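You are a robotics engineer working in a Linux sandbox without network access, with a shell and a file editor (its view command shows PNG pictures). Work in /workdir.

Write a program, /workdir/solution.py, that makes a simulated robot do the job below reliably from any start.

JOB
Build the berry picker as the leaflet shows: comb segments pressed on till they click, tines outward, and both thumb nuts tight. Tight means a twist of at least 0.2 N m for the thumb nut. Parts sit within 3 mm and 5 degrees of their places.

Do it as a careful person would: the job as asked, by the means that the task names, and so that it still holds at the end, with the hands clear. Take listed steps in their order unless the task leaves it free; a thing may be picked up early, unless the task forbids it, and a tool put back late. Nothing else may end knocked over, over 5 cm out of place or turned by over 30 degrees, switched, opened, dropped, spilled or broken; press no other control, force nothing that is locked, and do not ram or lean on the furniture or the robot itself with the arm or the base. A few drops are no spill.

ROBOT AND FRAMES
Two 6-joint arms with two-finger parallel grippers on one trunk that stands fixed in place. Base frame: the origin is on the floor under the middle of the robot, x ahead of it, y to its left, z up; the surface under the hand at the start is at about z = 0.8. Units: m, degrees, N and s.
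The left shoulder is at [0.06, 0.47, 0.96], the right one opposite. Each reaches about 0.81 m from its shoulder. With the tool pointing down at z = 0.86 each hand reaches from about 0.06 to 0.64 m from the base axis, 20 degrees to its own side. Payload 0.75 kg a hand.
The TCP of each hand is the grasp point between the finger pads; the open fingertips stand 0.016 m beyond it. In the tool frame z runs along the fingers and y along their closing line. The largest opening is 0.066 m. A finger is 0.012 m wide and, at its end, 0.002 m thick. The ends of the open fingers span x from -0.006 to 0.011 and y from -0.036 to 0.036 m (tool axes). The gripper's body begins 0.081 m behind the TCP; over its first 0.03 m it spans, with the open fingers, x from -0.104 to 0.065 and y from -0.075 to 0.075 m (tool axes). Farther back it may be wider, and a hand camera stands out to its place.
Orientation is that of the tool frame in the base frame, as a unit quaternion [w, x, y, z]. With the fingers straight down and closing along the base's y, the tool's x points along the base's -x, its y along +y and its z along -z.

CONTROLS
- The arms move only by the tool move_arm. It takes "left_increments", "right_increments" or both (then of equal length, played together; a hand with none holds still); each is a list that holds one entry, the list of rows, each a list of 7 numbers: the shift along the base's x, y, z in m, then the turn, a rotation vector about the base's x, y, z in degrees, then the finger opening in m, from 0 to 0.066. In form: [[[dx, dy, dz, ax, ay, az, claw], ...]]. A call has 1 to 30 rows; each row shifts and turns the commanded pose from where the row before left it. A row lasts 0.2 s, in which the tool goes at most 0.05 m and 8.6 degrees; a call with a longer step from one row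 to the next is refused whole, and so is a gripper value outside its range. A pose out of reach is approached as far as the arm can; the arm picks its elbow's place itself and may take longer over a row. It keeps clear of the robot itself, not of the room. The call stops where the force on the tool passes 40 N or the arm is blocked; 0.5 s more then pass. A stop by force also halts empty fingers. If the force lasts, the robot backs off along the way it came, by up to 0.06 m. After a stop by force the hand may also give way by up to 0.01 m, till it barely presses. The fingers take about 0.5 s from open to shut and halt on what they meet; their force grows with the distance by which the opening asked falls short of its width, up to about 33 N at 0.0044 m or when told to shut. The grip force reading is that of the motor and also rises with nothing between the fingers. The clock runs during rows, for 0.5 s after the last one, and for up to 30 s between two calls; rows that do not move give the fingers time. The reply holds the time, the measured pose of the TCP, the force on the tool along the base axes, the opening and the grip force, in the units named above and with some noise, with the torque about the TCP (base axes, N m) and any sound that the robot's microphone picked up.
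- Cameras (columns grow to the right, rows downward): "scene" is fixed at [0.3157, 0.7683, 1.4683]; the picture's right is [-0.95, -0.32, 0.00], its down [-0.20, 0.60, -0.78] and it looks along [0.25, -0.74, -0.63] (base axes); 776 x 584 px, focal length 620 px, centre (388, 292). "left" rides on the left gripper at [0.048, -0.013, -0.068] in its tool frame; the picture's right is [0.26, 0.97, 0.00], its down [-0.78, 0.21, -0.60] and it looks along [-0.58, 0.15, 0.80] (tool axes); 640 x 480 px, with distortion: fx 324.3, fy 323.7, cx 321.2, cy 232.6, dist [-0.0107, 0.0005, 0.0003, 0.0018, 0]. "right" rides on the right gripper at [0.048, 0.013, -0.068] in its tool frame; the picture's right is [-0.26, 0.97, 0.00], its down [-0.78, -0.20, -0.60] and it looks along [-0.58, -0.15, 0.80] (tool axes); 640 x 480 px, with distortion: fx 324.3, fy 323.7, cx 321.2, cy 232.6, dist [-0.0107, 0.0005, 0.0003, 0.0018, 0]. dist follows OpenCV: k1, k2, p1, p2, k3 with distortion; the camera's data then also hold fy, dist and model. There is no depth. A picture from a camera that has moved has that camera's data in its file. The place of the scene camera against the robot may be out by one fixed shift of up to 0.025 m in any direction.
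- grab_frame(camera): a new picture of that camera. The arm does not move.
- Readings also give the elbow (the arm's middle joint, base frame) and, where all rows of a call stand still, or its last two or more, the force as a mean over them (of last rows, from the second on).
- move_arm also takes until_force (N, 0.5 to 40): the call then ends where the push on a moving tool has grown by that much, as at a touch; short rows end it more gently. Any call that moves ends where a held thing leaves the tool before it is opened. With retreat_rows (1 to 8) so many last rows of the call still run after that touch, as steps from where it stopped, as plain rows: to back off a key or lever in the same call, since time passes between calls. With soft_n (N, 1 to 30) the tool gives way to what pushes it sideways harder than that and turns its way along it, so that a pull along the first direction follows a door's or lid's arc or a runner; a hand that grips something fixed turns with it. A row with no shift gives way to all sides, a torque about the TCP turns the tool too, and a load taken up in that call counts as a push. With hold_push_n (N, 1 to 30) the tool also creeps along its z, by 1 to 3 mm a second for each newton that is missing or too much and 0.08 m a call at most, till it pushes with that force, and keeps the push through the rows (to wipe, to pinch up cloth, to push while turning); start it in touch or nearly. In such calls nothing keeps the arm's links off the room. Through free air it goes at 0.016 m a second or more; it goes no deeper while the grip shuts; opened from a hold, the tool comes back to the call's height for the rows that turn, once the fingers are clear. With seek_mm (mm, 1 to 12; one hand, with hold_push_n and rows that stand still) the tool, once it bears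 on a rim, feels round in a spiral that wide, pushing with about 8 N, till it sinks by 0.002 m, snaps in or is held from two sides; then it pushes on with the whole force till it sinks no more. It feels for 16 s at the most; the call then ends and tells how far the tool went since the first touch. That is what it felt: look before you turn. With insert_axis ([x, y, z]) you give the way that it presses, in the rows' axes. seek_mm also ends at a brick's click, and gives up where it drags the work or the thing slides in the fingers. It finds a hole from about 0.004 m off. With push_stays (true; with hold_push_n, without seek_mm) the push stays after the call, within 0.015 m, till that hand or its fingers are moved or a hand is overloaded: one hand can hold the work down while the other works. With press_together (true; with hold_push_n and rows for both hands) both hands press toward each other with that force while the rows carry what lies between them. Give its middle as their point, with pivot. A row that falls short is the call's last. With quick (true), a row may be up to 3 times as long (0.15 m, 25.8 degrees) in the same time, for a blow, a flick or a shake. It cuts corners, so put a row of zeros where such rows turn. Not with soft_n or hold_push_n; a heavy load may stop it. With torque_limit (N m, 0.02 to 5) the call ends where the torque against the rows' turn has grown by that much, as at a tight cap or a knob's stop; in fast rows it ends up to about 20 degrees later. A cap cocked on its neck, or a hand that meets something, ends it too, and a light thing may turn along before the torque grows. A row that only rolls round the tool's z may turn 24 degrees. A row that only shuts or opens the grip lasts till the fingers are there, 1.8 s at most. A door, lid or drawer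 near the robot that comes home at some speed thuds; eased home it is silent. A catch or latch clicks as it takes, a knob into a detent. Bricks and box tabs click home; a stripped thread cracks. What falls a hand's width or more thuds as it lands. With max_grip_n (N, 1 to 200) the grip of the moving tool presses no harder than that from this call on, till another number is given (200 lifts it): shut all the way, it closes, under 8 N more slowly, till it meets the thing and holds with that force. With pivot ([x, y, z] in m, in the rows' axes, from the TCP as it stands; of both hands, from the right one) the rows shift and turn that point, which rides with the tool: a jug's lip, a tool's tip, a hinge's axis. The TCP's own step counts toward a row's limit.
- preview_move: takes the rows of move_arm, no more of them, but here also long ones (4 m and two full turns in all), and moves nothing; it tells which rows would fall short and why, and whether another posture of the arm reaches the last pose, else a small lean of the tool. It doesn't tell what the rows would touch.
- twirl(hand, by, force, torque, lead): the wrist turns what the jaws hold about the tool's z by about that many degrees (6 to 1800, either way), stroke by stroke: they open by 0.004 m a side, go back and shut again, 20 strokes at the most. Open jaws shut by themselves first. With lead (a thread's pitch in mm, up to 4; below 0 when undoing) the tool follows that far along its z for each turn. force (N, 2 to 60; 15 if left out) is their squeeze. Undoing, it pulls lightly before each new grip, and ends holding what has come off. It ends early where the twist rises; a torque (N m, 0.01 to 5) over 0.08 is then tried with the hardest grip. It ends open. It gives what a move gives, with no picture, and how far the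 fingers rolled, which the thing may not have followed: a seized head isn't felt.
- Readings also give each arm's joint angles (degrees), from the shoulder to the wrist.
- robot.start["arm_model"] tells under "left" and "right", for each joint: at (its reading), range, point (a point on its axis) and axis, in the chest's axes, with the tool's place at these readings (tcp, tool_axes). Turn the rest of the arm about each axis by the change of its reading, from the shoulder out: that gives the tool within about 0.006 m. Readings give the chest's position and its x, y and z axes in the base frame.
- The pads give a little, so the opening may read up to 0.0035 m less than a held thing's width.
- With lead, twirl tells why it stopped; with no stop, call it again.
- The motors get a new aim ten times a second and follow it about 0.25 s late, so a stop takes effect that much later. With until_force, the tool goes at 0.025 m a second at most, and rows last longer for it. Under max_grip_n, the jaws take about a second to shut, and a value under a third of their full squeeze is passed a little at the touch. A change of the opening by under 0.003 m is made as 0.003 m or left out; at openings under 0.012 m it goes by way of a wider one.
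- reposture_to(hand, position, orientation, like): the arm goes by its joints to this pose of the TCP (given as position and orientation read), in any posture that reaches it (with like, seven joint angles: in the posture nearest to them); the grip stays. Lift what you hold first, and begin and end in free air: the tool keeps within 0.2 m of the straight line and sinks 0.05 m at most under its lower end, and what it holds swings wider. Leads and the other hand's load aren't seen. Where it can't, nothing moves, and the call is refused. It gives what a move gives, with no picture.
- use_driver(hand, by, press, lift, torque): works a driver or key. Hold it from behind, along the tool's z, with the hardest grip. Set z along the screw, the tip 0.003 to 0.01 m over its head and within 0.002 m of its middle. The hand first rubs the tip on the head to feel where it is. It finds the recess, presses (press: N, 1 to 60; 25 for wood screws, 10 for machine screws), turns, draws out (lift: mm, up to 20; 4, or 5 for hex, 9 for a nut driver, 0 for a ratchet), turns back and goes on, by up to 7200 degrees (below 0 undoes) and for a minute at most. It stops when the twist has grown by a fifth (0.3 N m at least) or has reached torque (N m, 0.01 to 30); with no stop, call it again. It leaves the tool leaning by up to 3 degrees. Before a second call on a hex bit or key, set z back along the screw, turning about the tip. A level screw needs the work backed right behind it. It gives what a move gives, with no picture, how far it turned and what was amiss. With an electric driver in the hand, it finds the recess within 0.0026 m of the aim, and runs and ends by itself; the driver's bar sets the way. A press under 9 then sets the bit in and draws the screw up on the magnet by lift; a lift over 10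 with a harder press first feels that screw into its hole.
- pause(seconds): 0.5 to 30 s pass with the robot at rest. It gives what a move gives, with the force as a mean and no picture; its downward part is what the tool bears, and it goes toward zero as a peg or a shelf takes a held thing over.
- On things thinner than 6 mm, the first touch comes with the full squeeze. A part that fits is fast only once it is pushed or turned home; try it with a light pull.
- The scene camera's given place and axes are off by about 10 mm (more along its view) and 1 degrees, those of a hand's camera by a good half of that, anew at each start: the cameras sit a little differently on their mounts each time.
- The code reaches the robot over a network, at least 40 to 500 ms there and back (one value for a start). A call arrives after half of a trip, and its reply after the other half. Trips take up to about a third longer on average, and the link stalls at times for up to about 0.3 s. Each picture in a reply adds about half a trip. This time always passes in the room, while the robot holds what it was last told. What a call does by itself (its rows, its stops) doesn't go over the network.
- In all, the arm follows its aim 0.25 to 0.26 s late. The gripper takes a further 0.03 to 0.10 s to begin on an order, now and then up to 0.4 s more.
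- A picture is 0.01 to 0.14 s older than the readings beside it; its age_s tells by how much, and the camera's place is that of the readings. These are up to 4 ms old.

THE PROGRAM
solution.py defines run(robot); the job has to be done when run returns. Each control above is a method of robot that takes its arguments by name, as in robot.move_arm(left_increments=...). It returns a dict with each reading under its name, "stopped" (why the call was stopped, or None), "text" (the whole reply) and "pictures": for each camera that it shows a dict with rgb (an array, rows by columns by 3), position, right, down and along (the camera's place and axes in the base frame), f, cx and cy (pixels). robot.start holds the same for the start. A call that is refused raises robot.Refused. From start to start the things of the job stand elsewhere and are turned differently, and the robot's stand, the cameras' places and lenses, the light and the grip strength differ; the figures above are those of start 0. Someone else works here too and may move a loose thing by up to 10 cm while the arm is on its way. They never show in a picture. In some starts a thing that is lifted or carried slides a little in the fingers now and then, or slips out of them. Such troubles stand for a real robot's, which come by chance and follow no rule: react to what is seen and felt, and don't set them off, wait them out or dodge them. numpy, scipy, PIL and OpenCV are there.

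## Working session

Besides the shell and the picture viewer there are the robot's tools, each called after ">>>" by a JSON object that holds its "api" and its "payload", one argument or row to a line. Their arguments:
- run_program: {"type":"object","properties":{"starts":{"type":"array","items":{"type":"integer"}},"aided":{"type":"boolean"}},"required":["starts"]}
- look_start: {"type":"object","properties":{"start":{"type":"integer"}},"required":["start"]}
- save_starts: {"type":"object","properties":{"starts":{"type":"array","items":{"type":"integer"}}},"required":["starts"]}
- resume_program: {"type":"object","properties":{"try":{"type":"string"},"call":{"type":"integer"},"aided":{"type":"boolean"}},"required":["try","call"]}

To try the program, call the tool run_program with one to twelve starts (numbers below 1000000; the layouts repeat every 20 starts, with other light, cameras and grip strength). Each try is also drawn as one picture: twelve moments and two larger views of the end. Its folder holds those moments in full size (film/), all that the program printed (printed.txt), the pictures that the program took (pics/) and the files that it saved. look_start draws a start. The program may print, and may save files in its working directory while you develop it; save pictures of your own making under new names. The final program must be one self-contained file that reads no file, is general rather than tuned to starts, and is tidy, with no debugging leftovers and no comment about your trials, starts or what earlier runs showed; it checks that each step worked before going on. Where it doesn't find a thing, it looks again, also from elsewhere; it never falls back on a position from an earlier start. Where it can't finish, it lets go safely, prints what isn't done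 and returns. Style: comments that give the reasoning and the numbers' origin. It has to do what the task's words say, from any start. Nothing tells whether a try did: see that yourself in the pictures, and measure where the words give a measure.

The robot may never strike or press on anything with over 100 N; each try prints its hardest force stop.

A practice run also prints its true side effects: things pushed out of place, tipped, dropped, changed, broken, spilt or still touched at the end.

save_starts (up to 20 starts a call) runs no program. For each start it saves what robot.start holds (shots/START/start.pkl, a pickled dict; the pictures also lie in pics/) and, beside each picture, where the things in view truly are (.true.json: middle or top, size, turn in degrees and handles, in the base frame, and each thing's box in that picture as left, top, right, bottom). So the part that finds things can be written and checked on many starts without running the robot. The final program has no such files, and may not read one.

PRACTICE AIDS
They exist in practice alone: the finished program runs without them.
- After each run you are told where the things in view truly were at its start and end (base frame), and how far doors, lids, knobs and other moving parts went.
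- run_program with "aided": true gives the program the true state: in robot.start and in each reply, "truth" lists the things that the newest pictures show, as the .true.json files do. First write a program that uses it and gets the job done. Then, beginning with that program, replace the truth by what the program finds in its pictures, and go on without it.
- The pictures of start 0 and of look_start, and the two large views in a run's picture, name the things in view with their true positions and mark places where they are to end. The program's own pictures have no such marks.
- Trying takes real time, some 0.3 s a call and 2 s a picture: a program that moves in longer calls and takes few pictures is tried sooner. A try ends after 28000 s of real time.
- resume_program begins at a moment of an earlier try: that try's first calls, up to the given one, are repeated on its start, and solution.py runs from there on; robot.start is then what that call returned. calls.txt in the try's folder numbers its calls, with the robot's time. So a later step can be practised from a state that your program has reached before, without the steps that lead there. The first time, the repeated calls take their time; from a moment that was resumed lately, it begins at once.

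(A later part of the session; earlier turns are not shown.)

```bash
cd /workdir && ls && wc -l src/*.py
```

```text
pics
runs
shots
solution.py
src
src_ctx6
src_ctx8a
src_ctx9a
start0
w
    99 src/a_geom.py
   155 src/b_shape.py
   205 src/c_pic.py
   200 src/c_zparts.py
   346 src/d_arm.py
   335 src/e_plan.py
   138 src/f_find.py
   410 src/g_bench.py
   338 src/h_act.py
   192 src/i_job.py
  2418 total
```

```bash
cd /workdir && cat src/h_act.py
```

```text
# ---------------------------------------------------------------------------
# Handling: picking, putting down, building in and tightening.
# ---------------------------------------------------------------------------
RAMP, HOVER = 17 * MM, 5 * MM       # above an entry: where the slide down begins, and its last halt
# A nut slides onto its rod till it is 6 mm above the plate; the thread is M6.
NUT_TRAVEL, NUT_PITCH = 6 * MM, 1 * MM
NUT_LIFT = 1.5 * MM                 # keeps the leaning fingertips off the plate
NUT_PUSH = 3                        # N, so that the thread catches and the floor stays put
# N m: a twist that stands out from the joints' friction, the 0.2 asked for with a margin for
# that friction, and about the most that the pads pass on before they slip.
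SEATING_TWIST, TIGHT_TWIST, FULL_TWIST = 0.14, 0.26, 0.32


class Handler(Bench):
    def squeeze(self, arm, opening):
        arm.grip = min(round(opening, 3), OPEN)
        arm.send([arm.aim] * 2)

    def has_hold(self, arm, grasp):
        """The pads give, so the opening reads up to 3.5 mm less than the part's width."""
        return -4 * MM < arm.gap - grasp.width < 2 * MM

    def take_hold(self, part, carry):
        """Looks at a part from two heights, comes down on it and shuts the fingers."""
        arm, grasp = carry.arm, carry.grasp
        tool = carry.start @ grasp.T
        in_part = inv(part.T) @ tool
        arm.grip = OPEN
        self.go(arm, raised(arm, arm.joints_for(tool), tool[2, 3] + 55 * MM))
        self.sight_loose(arm, arm.photo(), part, 4.0)
        arm.grip = grasp.opening
        arm.line(arm.ramp(part.T @ in_part, TIP)(20 * MM), shift=10 * MM, rest=2)
        tool = self.sight_loose(arm, arm.photo(), part, 1.5) @ in_part
        ramp = arm.ramp(tool, TIP)
        arm.poise(ramp, 20 * MM)
        arm.step_down(ramp, 8 * MM)
        say('   hover', between(ramp(8 * MM), arm.tool) / SC)
        arm.adapt(ramp(8 * MM))
        arm.step_down(ramp, 0)
        say('   at part', between(ramp(0), arm.tool) / SC)
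        if arm.tool[2, 3] - tool[2, 3] > 4 * MM:
            raise Missing(part, 'is not met by the fingers as it should be')
        self.squeeze(arm, 0.0)
        say('   gap', arm.gap, grasp.width)
        if not self.has_hold(arm, grasp):
            self.squeeze(arm, max(grasp.opening, arm.gap + 8 * MM))
            raise Missing(part, 'is not between the fingers')
        # The pads have drawn the part into their middle and turned it square to them.
        pads = pose(apply(inv(grasp.T), grasp.point))
        slid = between(pads, inv(arm.tool) @ tool @ pads) * (1, 0, 1, 0, 1, 0)
        arm.load, arm.carry, arm.pressed = part, carry, False
        arm.hold = arm.taken = nudge(pads, slid) @ inv(grasp.T @ pads)

    def lift(self, arm, rise):
        """Straight up; a held part that is on the picker comes clear of all its pegs."""
        if arm.load and room(arm.load.shape, arm.tool @ arm.hold, [self.floor, *self.built()]) < 10 * MM:
            clear = (SEATS[arm.load.kind][0][2] + WAYS_IN[arm.load.kind][0][1]) * MM
            rise = max(rise, clear - apply(arm.tool @ arm.hold, arm.load.shape.hull)[:, 2].min())
        if rise > 0:
            arm.line(shifted(arm.tool, Z * rise), shift=6 * MM, rest=2)

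    def pick(self, part, carry):
        say('carry', part.kind, carry.arm.name, round(carry.cost, 1), 'lean', carry.grasp.lean, carry.start[:3, 3], carry.end[:3, 3])
        self.take_hold(part, carry)
        self.lift(carry.arm, STOPOVER_RISE)
        self.sight_load(carry.arm, carry.arm.photo())

    def let_go(self, arm):
        self.squeeze(arm, arm.gap + 11 * MM)
        arm.line(shifted(arm.tool, Z * 40 * MM), shift=8 * MM)

    def drag(self, arm, way):
        """Slides what the fingers grip over the board, bearing on it lightly.
        Returns the shift and turn that the hand has made."""
        before = arm.tool
        arm.line(shifted(before, way - Z * 3 * MM), shift=6 * MM, rest=2)
        arm.relax()
        say('   DRAG', way / MM, (arm.tool[:3, 3] - before[:3, 3]) / MM)
        return flat(*arm.tool[:2, 3], 0, yaw_of(arm.tool @ inv(before))) @ flat(*-before[:2, 3], 0)

    def check_reach(self, arm, tool):
        """A part that has turned in the fingers may call for a pose that the plan did not foresee."""
        q = arm.joints_for(tool)
        too_near = arm_room(arm, q, round(arm.gap, 3), self.besides()) < -3 * MM
        if too_near or q[2] < ELBOW_LEAST - 6 * DEG or q[4] > 126 * DEG:
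            raise Trouble('the %s sits too crooked in the fingers' % arm.load.kind)

    def put_down(self, arm, T, anyhow=False):
        """Sets the held part down at T. With anyhow it lets go also where the part is borne too
        early, and leaves it to be examined."""
        part = arm.load
        self.check_reach(arm, T @ inv(arm.hold))
        self.go(arm, arm.joints_for(shifted(T @ inv(arm.hold), Z * STOPOVER_RISE)))
        self.sight_load(arm, arm.photo())
        tool = T @ inv(arm.hold)
        self.check_reach(arm, tool)
        ramp = arm.ramp(tool, TIP)
        arm.poise(ramp, RAMP)
        arm.ease_down(ramp, RAMP, -3 * MM)
        say('   put down', between(tool, arm.tool) / SC)
        if arm.tool[2, 3] - tool[2, 3] > 6 * MM and not anyhow:
            raise Trouble('the %s meets something before it is down' % part.kind)
        arm.relax()
        reached = arm.tool @ arm.hold
        part.T = pose(np.r_[reached[:2, 3], T[2, 3]], rot(Z * yaw_of(reached @ inv(T))) @ T[:3, :3])
        part.lost, arm.load = anyhow, None
        self.let_go(arm)

    def set_aside(self, arm):
        """Puts the held part on whatever free spot suits the way it sits in the fingers."""
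        for rest in rests_of(arm.load.kind):
            spots, prices = free_spots(rest, self.board.T, self.besides() + self.spaces())
            spots = (spots[:, None] @ twins(arm.load.kind)[:None if rest.quarters else 1]).reshape(-1, 4, 4)
            tools = spots @ inv(arm.hold)
            costs = (strain(arm, tools, 85 * DEG) + 5 * np.repeat(prices, len(spots) // max(len(prices), 1))
                     + 3 * np.linalg.norm(tools[:, :3, 3] - arm.tool[:3, 3], axis=1) + self.chance.random(len(spots)))
            for i in np.argsort(costs)[:min(np.isfinite(costs).sum(), 500)]:
                if arm_room(arm, arm.joints_for(tools[i]), round(arm.gap + 12 * MM, 3), self.besides()) > 0:
                    return self.put_down(arm, spots[i], anyhow=True)
        raise Trouble('there is no place to put the %s down' % arm.load.kind)

    def gauge(self, arm, seat, sure=False):
        """Looks at the held part and the floor in one picture, so that the arm's errors drop out.
        Returns the tool's pose that brings the part to its seat. Down among its like a part may not
        stand out, so it has to be seen only if sure is set."""
        picture = arm.photo()
        if not self.sight_load(arm, picture) and sure:
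            raise Trouble('the %s is not to be seen in the fingers' % arm.load.kind)
        return self.sight_floor(arm, picture) @ seat @ inv(arm.hold)

    def holds_fast(self, arm):
        """Tries a comb with a light pull. One that is on its studs takes the floor along, and is set down again."""
        low = arm.tool
        arm.relax()
        arm.line(shifted(low, Z * 18 * MM), shift=6 * MM, rest=2)
        picture, shape, A = arm.photo(), self.assembly(), adjoint(arm.carry.seat)
        stays, follows = (self.sight(arm, picture, shape, T, doubt, [self.floor, *self.built()]).score for T, doubt in (
            (self.floor.T, lying_doubt(self.floor.T, 3, 1.5)),
            (arm.tool @ inv(low) @ self.floor.T, A @ spread(2, (1.5, 5, 1.5)) @ A.T)))
        say('   TUG stays %.2f follows %.2f' % (stays, follows))
        if follows > max(stays, FAIR_FIT):
            arm.line(low, shift=4 * MM, rest=2)
            return True
        return False

    def press_home(self, arm, seat, seated):
        """Takes a part that is threaded on all the way down; tells whether it has got there."""
        kind, point = arm.load.kind, apply(arm.hold, arm.carry.grasp.point)
        if kind == 'comb':
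            for _ in range(2):
                for force in range(12, 33, 4):      # a push fit takes up to 25 N
                    if not arm.clicked:
                        arm.push(force, point)
                        say('   push', force, (arm.tool[:3, 3] - seated[:3, 3]) / MM, arm.reply[arm.name + '_wrist_force'], brief(arm.reply))
                if not (arm.clicked or self.holds_fast(arm)):
                    raise Trouble('the comb does not click')
            return True
        above = arm.tool[2, 3] - seated[2, 3]
        if kind != 'nut':
            arm.ease_down(arm.ramp(shifted(seated, Z * above), TIP), 0, -above - 4 * MM)
        say('   seat', (arm.tool[:3, 3] - seated[:3, 3]) / MM, arm.reply[arm.name + '_wrist_force'], brief(arm.reply))
        if kind != 'gate':
            arm.push(5, point)
        off = apply(arm.tool - self.gauge(arm, seat), point)
        say('   SEATED', kind, off / MM)
        return off[2] < 3.5 * MM + NUT_TRAVEL * (kind == 'nut')

    def thread(self, arm, seat, seated, stage):
        """Brings the held part's holes over their pegs and a few mm down onto them, at its last
        stage all the way. seated is the tool's pose for the seat; its latest figure is returned."""
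        kind = arm.load.kind
        entry, points = (np.array(figures) * MM for figures in ENTRIES[kind][stage])
        # Combs stand 1 mm apart, so each comes down aslant from its free side.
        neighbours = [p.seat[:2, 3] for p in self.built() if p.kind == kind == 'comb']
        drift = self.floor.T[:2, :2] @ unit(seat[:2, 3] - np.mean(neighbours, 0)) / 4 if neighbours else (0, 0)

        def ramp():
            middle = apply(arm.hold, points.mean(0))
            return arm.ramp(shifted(seated, Z * entry + offset), middle, drift, 0 if stage else 0.03 * DEG)

        def miss(height):
            return apply(arm.tool @ arm.hold, points) - apply(ramp()(height) @ arm.hold, points)

        # A comb that has missed is soon askew in the fingers, and is better taken anew.
        for attempt in range(3 if kind == 'comb' else 6):
            # After two misses the aim spirals outward; the pegs' tips guide a hole from 1.5 mm off.
            offset = rot(Z * 2.4 * attempt) @ X * 0.7 * MM * np.sqrt(max(attempt - 1, 0))
            for loop in range(4):
                self.check_reach(arm, seated)
                arm.poise(ramp(), RAMP)
                arm.step_down(ramp(), HOVER)
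                arm.adapt(ramp()(HOVER))
                say('   hover', miss(HOVER).mean(0) / MM, rotvec(arm.tool @ inv(ramp()(HOVER))) / DEG)
                if loop and miss(HOVER)[:, 2].mean() > 8 * MM:
                    raise Trouble('the %s is held up on its way in' % kind)
                seated = self.gauge(arm, seat)
                off = miss(HOVER)
                say('   miss', (off / MM).round(1).tolist())
                if np.linalg.norm(off[:, :2], axis=1).max() < 1.3 * MM and -2.5 * MM < off[:, 2].min() < 8 * MM:
                    break
            arm.step_down(ramp(), 0)
            arm.ease_down(ramp(), 0, -6 * MM)
            arm.pressed = True
            for force in (6, 9) if kind == 'comb' else (3,):     # a comb's holes are a close fit
                if miss(0)[:, 2].mean() > -3.5 * MM:
                    arm.push(force, apply(arm.hold, points.mean(0)))
            say('   ENTRY', kind, attempt, 'loops', loop + 1, 'sunk', (-miss(0) / MM).round(1).tolist(), arm.reply[arm.name + '_wrist_force'], brief(arm.reply))
            # On the pegs' tips a part sinks by about 1 mm; once it is on them, by 4 mm or more.
            *aside, height = miss(0).mean(0)
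            is_on = height < -2.5 * MM
            if kind == 'comb':
                is_on = arm.clicked or (is_on and np.hypot(*aside) < 2.5 * MM) or self.holds_fast(arm)
            elif is_on:
                # The hand also sinks when the part turns in the fingers, which only a picture tells.
                seated = self.gauge(arm, seat)
                say('   CHECK', (-miss(0) / MM).round(1).tolist())
                is_on = miss(0)[:, 2].max() < -1.8 * MM and miss(0)[:, 2].mean() < -3 * MM
            if is_on and (stage + 1 < len(ENTRIES[kind]) or self.press_home(arm, seat, seated)):
                return seated
        raise Trouble('the %s does not go on' % kind)

    def build_in(self, arm):
        """Brings the held part to its seat and presses it home."""
        kind, seat = arm.load.kind, arm.carry.seat
        place = pose(seat[:3, 3])
        twin, arm.clicked = inv(place) @ seat, False
        self.check_reach(arm, self.floor.T @ seat @ inv(arm.hold))
        self.go(arm, arm.joints_for(way_in(kind, self.floor.T @ place)[0] @ twin @ inv(arm.hold)))
        seated = self.gauge(arm, seat, sure=True)
        if len(WAYS_IN[kind]) > 1:
            self.check_reach(arm, seated)
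            way = np.array(way_in(kind, seated @ arm.hold @ inv(twin))) @ twin @ inv(arm.hold)
            arm.anchor(arm.aim_for(arm.joints_for(way[0]), np.zeros(6)))
            for T in way:
                arm.line(T, shift=6 * MM, turn=4 * DEG, rest=2)
                say('   way in', between(T, arm.tool) / SC, arm.reply[arm.name + '_wrist_force'])
        for stage in range(len(ENTRIES[kind])):
            seated = self.thread(arm, seat, seated, stage)
        if kind != 'gate':
            arm.relax()

    def inspect(self, arm, part):
        """Checks that a part which the hand has let go of sits within 3 mm and 5 degrees of its seat."""
        # From between the fingers the gate is seen edge on, so it is looked at from the front.
        picture = part.kind == 'gate' and self.look_aslant(arm, 0.16, 45, 62, apply(part.T, Z * 0.04)) or arm.photo()
        guess = arm.expect(picture.q, self.sight_floor(arm, picture) @ part.seat)
        if part.kind == 'comb':     # its click has told
            return
        others = self.in_the_way(arm, picture, part.shape, guess, [part])
        play = spread((0.7, 2.0 if part.kind == 'gate' else 0.7, 0.7), 0.7)
        home, off = (fit(picture, part.shape, guess, doubt, others) for doubt in (play, spread((1.5, 1.5, 5), 3)))
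        way = between(guess, off.T)
        say('   INSPECT', part.kind, '%.2f %.2f n%d' % (home.score, off.score, home.count), between(guess, home.T) / SC, way / SC)
        far = np.linalg.norm(apply(off.T - guess, part.shape.middle)) > 3 * MM or np.linalg.norm(way[3:]) > 5 * DEG
        if max(home.score, off.score) < FAIR_FIT or (far and off.score > home.score + 0.2):
            part.seat, part.T = None, nudge(part.T, way)
            raise Missing(part, 'does not sit in its place')
        if part.kind == 'gate' and abs(between(guess, home.T)[1]) > 2.5 * MM:
            part.seat, part.T = None, nudge(part.T, between(guess, home.T))
            raise Trouble('the gate hangs off the middle')

    def tighten(self, nut):
        """Runs a nut down its rod in long strokes, then pulls it tight in a short one."""
        seat = pose(np.r_[nut.seat[:2, 3], SEATS['nut'][0][2] * MM])
        plan = plan_strokes(self.arms, self.floor.T @ shifted(seat, Z * NUT_LIFT), self.besides(nut))
        if plan is None:
            raise Trouble('no hand can turn the nut')
        arm, grasp, first, last = plan
        say('strokes', arm.name, grasp.lean, first / DEG, last / DEG)
        point, floor, began = apply(inv(grasp.T), grasp.point), self.floor.T, self.floor.T
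        short = (first + last) / 2 + np.linspace(17.5, -17.5, 8) * DEG
        angle = short[0]

        def path(end, rise=0.0):
            """Joint angles for a swing from the present angle. The hand follows the nut only half
            of its way down, so that it ends well clear of the plate."""
            nonlocal angle
            height = NUT_LIFT + (nut.seat[2, 3] - seat[2, 3]) / 2 + rise
            angles, angle = np.linspace(angle, end, int(abs(end - angle) / (7.5 * DEG)) + 2)[1:], end
            return arm.joints_for(np.array([floor @ seat @ flat(0, 0, height, a) @ grasp.T for a in angles]))

        def turn_to(end, push):
            """Returns the twist about the rod. It is taken from the moment about the tool's own
            axis, as the last joint has the least friction."""
            qs = path(end)
            if not arm.send([aim + arm.lead_for(q, push, point) for q, aim in zip(qs, arm.aims_along(qs))]):
                raise Trouble('the hand was stopped at the nut')
            axis = arm.chain(arm.q)[:3, 2]
            say('      turn %.0f tool %.2f up %.2f' % (end / DEG, arm.reply[arm.name + '_moment'] @ axis / axis[2], arm.reply[arm.name + '_moment'][2]), arm.gap, arm.reply[arm.name + '_wrist_force'], between(arm.tool_at(qs[-1]), arm.tool) / SC)
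            return arm.reply[arm.name + '_moment'] @ axis / axis[2]

        def stroke(angles, enough):
            """Grips, turns through the angles till the twist is enough, and lets go. Returns the twist."""
            nonlocal floor
            arm.follow(path(angles[0], 1 * MM), rest=0)
            arm.anchor(arm.aims_along(path(angle))[0])
            floor = self.sight_floor(arm, arm.photo())
            nut_report(self, arm)
            if abs(between(began, floor)[5]) > 8 * DEG:
                raise Missing(self.floor, 'has turned with the nut')
            arm.grip = 0.0
            arm.follow(path(angle), rest=0)
            if not self.has_hold(arm, grasp):
                raise Trouble('the fingers missed the nut')
            peak = 0.0
            for end in angles[1:]:
                nut.turns += (angle - end) / (2 * np.pi)
                peak = max(peak, turn_to(end, NUT_PUSH) - idle)
                if peak > enough:
                    break
            say('   STROKE total %.2f peak %.2f' % (nut.turns, peak), arm.reply[arm.name + '_gripper_force'], brief(arm.reply))
            nut.seat = shifted(seat, Z * max(NUT_TRAVEL - nut.turns * NUT_PITCH, 0))
            arm.relax()
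            self.squeeze(arm, NUT_OPENING)
            return peak

        arm.grip = NUT_OPENING
        self.go(arm, path(angle, 35 * MM)[0])
        floor = self.sight_floor(arm, arm.photo())
        arm.line(arm.tool_at(path(angle, 4 * MM)[0]), shift=8 * MM, rest=0)
        arm.anchor(arm.aims_along(path(angle))[0])
        idle = np.mean([turn_to(end, 0) for end in short[1:7]][1:])     # what the open hand reads
        twist, pulls = 0.0, 0
        while nut.turns < 9 and pulls < 5:
            if twist > SEATING_TWIST:
                twist = stroke(short, FULL_TWIST)
                pulls += twist > SEATING_TWIST
                if twist > TIGHT_TWIST:
                    nut.twist = twist
                    nut_report(self, arm)
                    return self.lift(arm, 40 * MM)
            else:
                # For the last two turns the twist is read every 20 degrees.
                pieces = 1 if nut.turns < 4 else round((first - last) / (20 * DEG))
                twist = stroke(np.linspace(first, last, pieces + 1), SEATING_TWIST)
        raise Trouble('the nut does not get tight')
```

```bash
cd /workdir && cat src/i_job.py && cat w/dev.py w/r9.py w/mk.sh
```

```text
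# ---------------------------------------------------------------------------
# The job: the leaflet's steps, each tried till it has worked.
# ---------------------------------------------------------------------------
# Where the floor suits both arms best (base frame), and from how far off that makes no odds.
HANDY, NEAR_ENOUGH = np.array([0.385, -0.035, 0.8]), 0.055
ATTEMPTS = 9
STOPOVER_COST = 2.5


class Builder(Handler):
    rack_drawn = False

    def handy_place(self):
        """Where the floor is to be slid, if it lies at the edge of the arms' reach."""
        way = apply(self.arms[0].footing(), HANDY) * (1, 1, 0)
        return pose(unit(way) * np.clip(np.linalg.norm(way) - NEAR_ENOUGH, 0, 0.1))

    def spaces(self):
        """The room that the picker takes up: where it is, and on the way that it has yet to slide."""
        way = glide(self.floor.T, self.handy_place(), 40 * MM, np.pi) if self.free_seats('bar') else []
        return [Part('space', T) for T in (self.floor.T, *way)]

    def intruders(self):
        return [p for p in self.loose() if room(p.shape, p.T, self.spaces()) < 4 * MM]

    def blockers(self, kind, seat):
        way = [self.floor.T @ seat, *way_in(kind, self.floor.T @ seat)]
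        return [p for p in self.loose() if min(room(SHAPES[kind], T, [p]) for T in way) < 4 * MM]

    def station(self, part):
        return Station(part.kind, part.T, self.besides(part))

    def shift(self, part, carry):
        self.pick(part, carry)
        self.put_down(carry.arm, carry.end)

    def tidy(self, kind, seat):
        """Rights what has fallen over, and moves away what lies where the picker needs room.
        Parts of the kind that comes next may stay there, unless they block each other's way."""
        for _ in range(12):
            blocking = self.blockers(kind, seat)
            may_stay = [p for p in self.loose(kind) if p not in blocking or [p] == blocking]
            plans = itertools.chain(
                ((p, plan_righting(self.arms, self.station(p), self.board.T, self.spaces()))
                 for p in self.loose() if quarters_from_upright(p.kind, p.T)),
                ((p, plan_stopover(self.arms, self.station(p), None, self.board.T, self.spaces())[1])
                 for p in blocking + self.intruders() if p not in may_stay))
            plan = next((plan for plan in plans if plan[1]), None)
            if plan is None:
                return
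            say('TIDY')
            self.shift(*plan)

    def plan_step(self, kind, seat):
        """The handiest part for a seat, its next carry, and whether that ends at the seat."""
        parts = [p for p in self.loose(kind) if not quarters_from_upright(kind, p.T)]
        best, plan = np.inf, None
        for group in (self.blockers(kind, seat), self.intruders(), parts):
            for part in [p for p in parts if p in group]:
                start = self.station(part)
                end = Station(kind, self.floor.T @ seat, start.parts, way_in(kind, self.floor.T @ seat))
                carry = plan_carry(self.arms, start, end, best)
                if carry:
                    best, plan = carry.cost, (part, carry, True)
                if best > STOPOVER_COST and not (kind == 'gate' and carry):     # the gate stands on a narrow edge
                    cost, carry = plan_stopover(self.arms, start, end, self.board.T, self.spaces(), best - STOPOVER_COST)
                    if carry:
                        best, plan = cost + STOPOVER_COST, (part, carry, False)
            if plan:
                break
        return plan

    def draw_rack_nearer(self):
        """The back may stand out of reach; then its rack is drawn in by the gate, which stands in
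        front of it. Just once and by 35 mm, as nothing may end 5 cm out of place."""
        gates = [p for p in self.loose('gate') if room(p.shape, p.T, [q for q in self.parts if q.kind == 'rack']) < 0]
        carry = gates and not self.rack_drawn and plan_carry(self.arms, self.station(gates[0]), self.station(gates[0]))
        if not carry:
            return False
        arm = carry.arm
        self.take_hold(gates[0], carry)
        self.rack_drawn, arm.load, at = True, None, gates[0].T[:3, 3]
        moved = self.drag(arm, unit((apply(arm.footing(), arm.shoulder) - at) * (1, 1, 0)) * 35 * MM)
        for part in self.parts:
            if part.kind in ('rack', 'back', 'gate') and np.linalg.norm(part.T[:3, 3] - at) < 0.08:
                part.T = moved @ part.T
        self.let_go(arm)
        return True

    def seat_load(self, arm):
        """Builds the held part in. While the hand has the floor by it, that is slid nearer."""
        self.build_in(arm)
        way = self.handy_place()[:3, 3] - self.floor.T[:3, 3]
        slide = self.free_seats('bar') and np.linalg.norm(way) > 20 * MM and not self.intruders()
        part, arm.load = arm.load, None
        part.seat = shifted(arm.carry.seat, Z * NUT_TRAVEL * (part.kind == 'nut'))
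        part.T = self.floor.T @ part.seat
        if slide:
            self.move_floor(self.drag(arm, way) @ self.floor.T)
        self.let_go(arm)
        self.inspect(arm, part)

    def fill_seat(self, kind, seat):
        """Builds in the handiest part of a kind, by way of a free spot if need be."""
        for _ in range(5):
            for arm in self.arms:
                if arm.load:
                    return self.seat_load(arm)
            if not self.loose(kind):
                self.survey()
            self.tidy(kind, seat)
            plan = self.plan_step(kind, seat)
            if plan is None:
                if kind == 'back' and self.loose(kind) and self.draw_rack_nearer():
                    continue
                raise Trouble('no %s can be brought to its place' % kind)
            part, carry, direct = plan
            if not direct:
                self.shift(part, carry)
                continue
            carry.seat = inv(self.floor.T) @ carry.end
            if kind == 'lid':
                # The plate will hide the picker from the hand's camera, so the empty hand looks first.
                carry.arm.grip = OPEN
                self.go(carry.arm, carry.arm.joints_for(way_in(kind, carry.end)[0] @ carry.grasp.T))
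                self.sight_floor(carry.arm, carry.arm.photo())
            self.pick(part, carry)
        raise Trouble('the %s gets no nearer to its place' % kind)

    def withdraw(self):
        """Takes the hands straight up from the work."""
        for arm in self.arms:
            if not arm.load and arm.grip < 0.01:
                self.squeeze(arm, arm.gap + 12 * MM)
            self.lift(arm, min(0.04, 0.15 - arm.tool[2, 3]))

    def empty_hands(self):
        for arm in self.arms:
            if arm.load:
                self.set_aside(arm)

    def recover(self, attempt):
        """Clears up after a mishap and finds what is lost; every third time it takes stock anew.
        If merely the floor has moved, the held part stays in the hand."""
        self.withdraw()
        keep = attempt == 1 and self.floor.lost
        if self.floor.lost:
            self.find_floor_again()
        if not keep:
            self.empty_hands()
        for part in [p for p in self.parts if p.lost]:
            self.find_again(part)
        if attempt % 3 == 0:
            self.parts = [p for p in self.parts if p not in self.loose()]
            self.survey()

    def persist(self, done, step, *arguments):
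        """Tries a step till it is done, each time in other postures if there are any."""
        for arm in self.arms:
            arm.shunned = []
        for attempt in range(ATTEMPTS):
            try:
                if attempt:
                    self.recover(attempt)
                if not done():
                    step(*arguments)
                return
            except Trouble as trouble:
                print('Trying again:', trouble)
                for arm in self.arms:
                    arm.shunned.append(arm.q)
                on_trouble(self)
        raise Trouble('a step has gone wrong %d times' % ATTEMPTS)

    def build(self):
        for kind in SEATS:
            for seat in self.free_seats(kind):
                count = len(self.built())
                self.persist(lambda: len(self.built()) > count, self.fill_seat, kind, seat)
                report(self); checkpoint(self, kind)
                for nut in self.built():
                    if nut.kind == 'nut' and not nut.twist:
                        self.persist(lambda: nut.twist, self.tighten, nut)
                        report(self); checkpoint(self, 'tight')

    def hands_clear(self):
        self.withdraw()
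        self.empty_hands()
        for arm in self.arms:
            self.travel(arm, arm.park)

# ---------------- development helpers (not in the final program) ----------------
import pickle, os, time
np.set_printoptions(precision=2, suppress=True, linewidth=200)
SC = np.r_[[MM] * 3, [DEG] * 3]
class Tap:
    """logs all calls"""
    def __init__(s, robot):
        s.r = robot; s.start = robot.start; s.Refused = robot.Refused; s.calls = []; s.truth = {}; s.tag = ''
        s.note(robot.start)
    def note(s, r):
        if r.get('truth'): s.truth_now = r['truth']
    def __getattr__(s, name):
        f = getattr(s.r, name)
        def g(**kw):
            r = f(**kw); s.note(r)
            s.calls.append(dict(name=name, kw=kw, tag=s.tag, r={k: ({c: {a: b for a, b in p.items() if a != 'rgb'} for c, p in v.items()} if k == 'pictures' else v) for k, v in r.items()}))
            return r
        return g
def true_pose(t):
    n = t['name']; T = flat(*t['centre'], (t.get('yaw', 0) + 90) * DEG)
    off = {'picker floor': (0, 0, -47), 'comb segment': (38.5, 0, -9), 'clamp bar': (0, 0, -14), 'picker side': (0, 0, -31), 'picker back': (0, 0, -31),
           'berry gate': (0, 0, -26), 'handle plate': (0, 0, -26), 'thumb nut': (0, 0, -8)}.get(n, (0, 0, -9))
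    return T @ pose(np.array(off) * MM)
def truths(tr, name): return [true_pose(t) for t in tr if t['name'] == name]
def brief(r):
    return ' | '.join(l for l in r['text'].split('\n') if not any(k in l for k in ('_position', '_orientation', '_moment', 'joint angles', '_elbow', 'chest ', 'joints allow', '_gripper_force', '_finger_gap', '_wrist_force', '_mean force')))
KIND={'comb segment':'comb','clamp bar':'bar','picker side':'side','picker back':'back','berry gate':'gate','handle plate':'lid','thumb nut':'nut','picker floor':'floor'}
def say(*a): print(*a)
def note(name, f, step): print('   fit %s %.2f n%d/%d' % (name, f.score, f.firm, f.count), (step / SC).round(1))
PICS = []
_photo = Arm.photo
def _p(s):
    p = _photo(s); b = BENCH[0]
    d = dict(p.__dict__); d.update(rgb=cv2.imencode('.png', p.rgb.astype(np.uint8), [cv2.IMWRITE_PNG_COMPRESSION, 1])[1], smooth=None, claimed=None, free=np.packbits(p.free), camera=None, errors=s.errors, base=s.base, arm=s.name, tool=s.tool_at(p.q), lens=s.lens(), call=len(s.robot.calls) + CALL0[0],
        hold=(s.load.kind, s.hold) if s.load else None, parts=[(x.kind, x.T, x.seat) for x in b.parts if x is not s.load], truth=getattr(s.robot, 'truth_now', None))
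    with open('pics.pkl', 'ab') as f: pickle.dump(d, f)
    PICS.append(1); print('  [pic %d call %d]' % (len(PICS) - 1, d['call']))
    return p
Arm.photo = _p
BENCH = [None]; CALL0 = [0]
def checkpoint(b, tag=''):
    n = len(b.robot.calls) + CALL0[0]
    st = dict(n=n, arms=[{k: v for k, v in a.__dict__.items() if k not in ('robot', 'load', 'carry')} for a in b.arms], load=[b.parts.index(a.load) if a.load else None for a in b.arms],
              parts=[{k: v for k, v in p.__dict__.items() if k != 'shape'} for p in b.parts], extra={k: v for k, v in b.__dict__.items() if k not in ('robot', 'arms', 'parts', 'floor', 'board')})
    pickle.dump(st, open('ck_%d.pkl' % n, 'wb')); print('CHECKPOINT', n, tag, time.strftime('%H:%M:%S'), 'cpu %.0f' % time.process_time(), 't', b.arms[0].reply['time_s'], b.arms[1].reply['time_s'])
def restore(cls, robot, path):
    st = pickle.load(open('/workdir/runs/' + path, 'rb')); b = cls.__new__(cls); b.robot = robot; b.parts = []; b.arms = []; CALL0[0] = st['n']
    for d in [d for d in st['parts'] if d['kind'] in SHAPES]:
        p = Part(d['kind'], d['T']); p.__dict__.update(d); b.parts.append(p)
    for d, l in zip(st['arms'], st['load']):
        a = Arm.__new__(Arm); a.shunned = []; a.carry = None; a.__dict__.update(d); a.robot = robot; a.load = None if l is None else b.parts[l]; b.arms.append(a)
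    b.floor = b.parts[0]; b.board = [p for p in b.parts if p.kind == 'board'][0]; b.__dict__.update(st['extra']); BENCH[0] = b
    return b
def true_layout(b, i):
    import json
    T = {}
    for c in ['scene', 'left', 'right']:
        for t in json.load(open(f'/workdir/shots/{i}/pics/000_{c}.true.json'))['things']: T[(t['name'], tuple(t['centre']))] = t
    F = truths(T.values(), 'picker floor')[0]; b.F = F
    b.parts += [Part(KIND[t['name']], inv(F) @ true_pose(t)) for t in T.values() if t['name'] in KIND and t['name'] != 'picker floor']
    b.board = Part('board', flat(.02, 0, 0))
    b.parts += [b.board, Part('surroundings', flat(.02, 0, 0))] + [Part('rack', p.T @ SLOTS[p.kind]) for p in b.parts if p.kind in SLOTS]
    return F
def report(b):
    tr = getattr(b.robot, 'truth_now', [])
    F = truths(tr, 'picker floor')
    if F: print('TRUTH floor', between(b.F, F[0])[[0, 1, 5]] / SC[[0, 1, 5]], [(KIND[t['name']], *(between(F[0], true_pose(t))[[0, 1, 2]] / MM).round(1).tolist(), round(yaw_of(inv(F[0]) @ true_pose(t)) / DEG), t['tilt']) for t in tr if t['name'] in KIND and t['name'] != 'picker floor' and np.abs(between(F[0], true_pose(t))[:2]).max() < .08])

def quiet(f):
    """the tool's reply shows the tail of the prints, so they go to a file of their own"""
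    def run(robot):
        import sys, traceback
        out = sys.stdout; sys.stdout = open('log.txt', 'w', buffering=1)
        try: f(robot)
        except Exception: traceback.print_exc(file=sys.stdout)
        finally:
            sys.stdout = out; print(''.join(open('log.txt').readlines()[-3:])[-500:])
    return run

def auto_restore(cls, robot):
    import glob
    s = os.getcwd().split('start')[-1]
    for f in sorted(glob.glob(f'/workdir/runs/*_start{s}/ck_*.pkl'), reverse=True):
        n = f.split('ck_')[-1][:-4]
        try: L = [l.split() for l in open(os.path.dirname(f) + '/calls.txt')]
        except OSError: continue
        if any(l[0] == n and abs(float(l[1]) - robot.start['time_s']) < .06 for l in L):
            print('restored', f); return restore(cls, robot, f.split('runs/')[1])
    raise SystemExit('no checkpoint')

def nut_report(b, arm):
    tr = getattr(b.robot, 'truth_now', [])
    print('      truth', [(t['centre'], t['yaw'], t['tilt']) for t in tr if t['name'] == 'thumb nut' and t['centre'][2] > .85], [(t['centre'][:2], t['yaw']) for t in tr if t['name'] == 'picker floor'])


def on_trouble(b):
    b.robot.grab_frame(camera='scene')
    print('TRUE', [(KIND.get(t['name'], t['name']), *(apply(inv(b.F), t['centre']) / MM).round().tolist(), t.get('yaw'), t.get('tilt')) for t in b.robot.truth_now if t['name'] in KIND or 'block' in t['name']] if hasattr(b, 'F') else '')
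    checkpoint(b, 'trouble')
    b.troubles = getattr(b, 'troubles', 0) + 1
    if b.troubles > 7: raise SystemExit('too many troubles')


@quiet
def run(robot):
    robot = Tap(robot)
    try:
        if robot.start['time_s'] > 0: b = auto_restore(Builder, robot); b.troubles = 0
        else:
            b = BENCH[0] = Builder(robot); print(time.strftime('%H:%M:%S'))
            b.get_ready()
            if hasattr(robot, 'truth_now'):
                robot.grab_frame(camera='scene'); b.truth0 = robot.truth_now
                b.F = [F for c in robot.calls for F in truths(c['r'].get('truth') or [], 'picker floor')][0]
            checkpoint(b, 'ready')
        b.build()
        print('ALL DONE')
    except (Trouble, SystemExit) as e: print('END', e)
    b.hands_clear()
#!/bin/bash
# usage: mk.sh extra.py...  -> solution.py
cd /workdir; cat src/[a-x]_*.py "$@" > solution.py; python -c "import ast;ast.parse(open('solution.py').read())"
```

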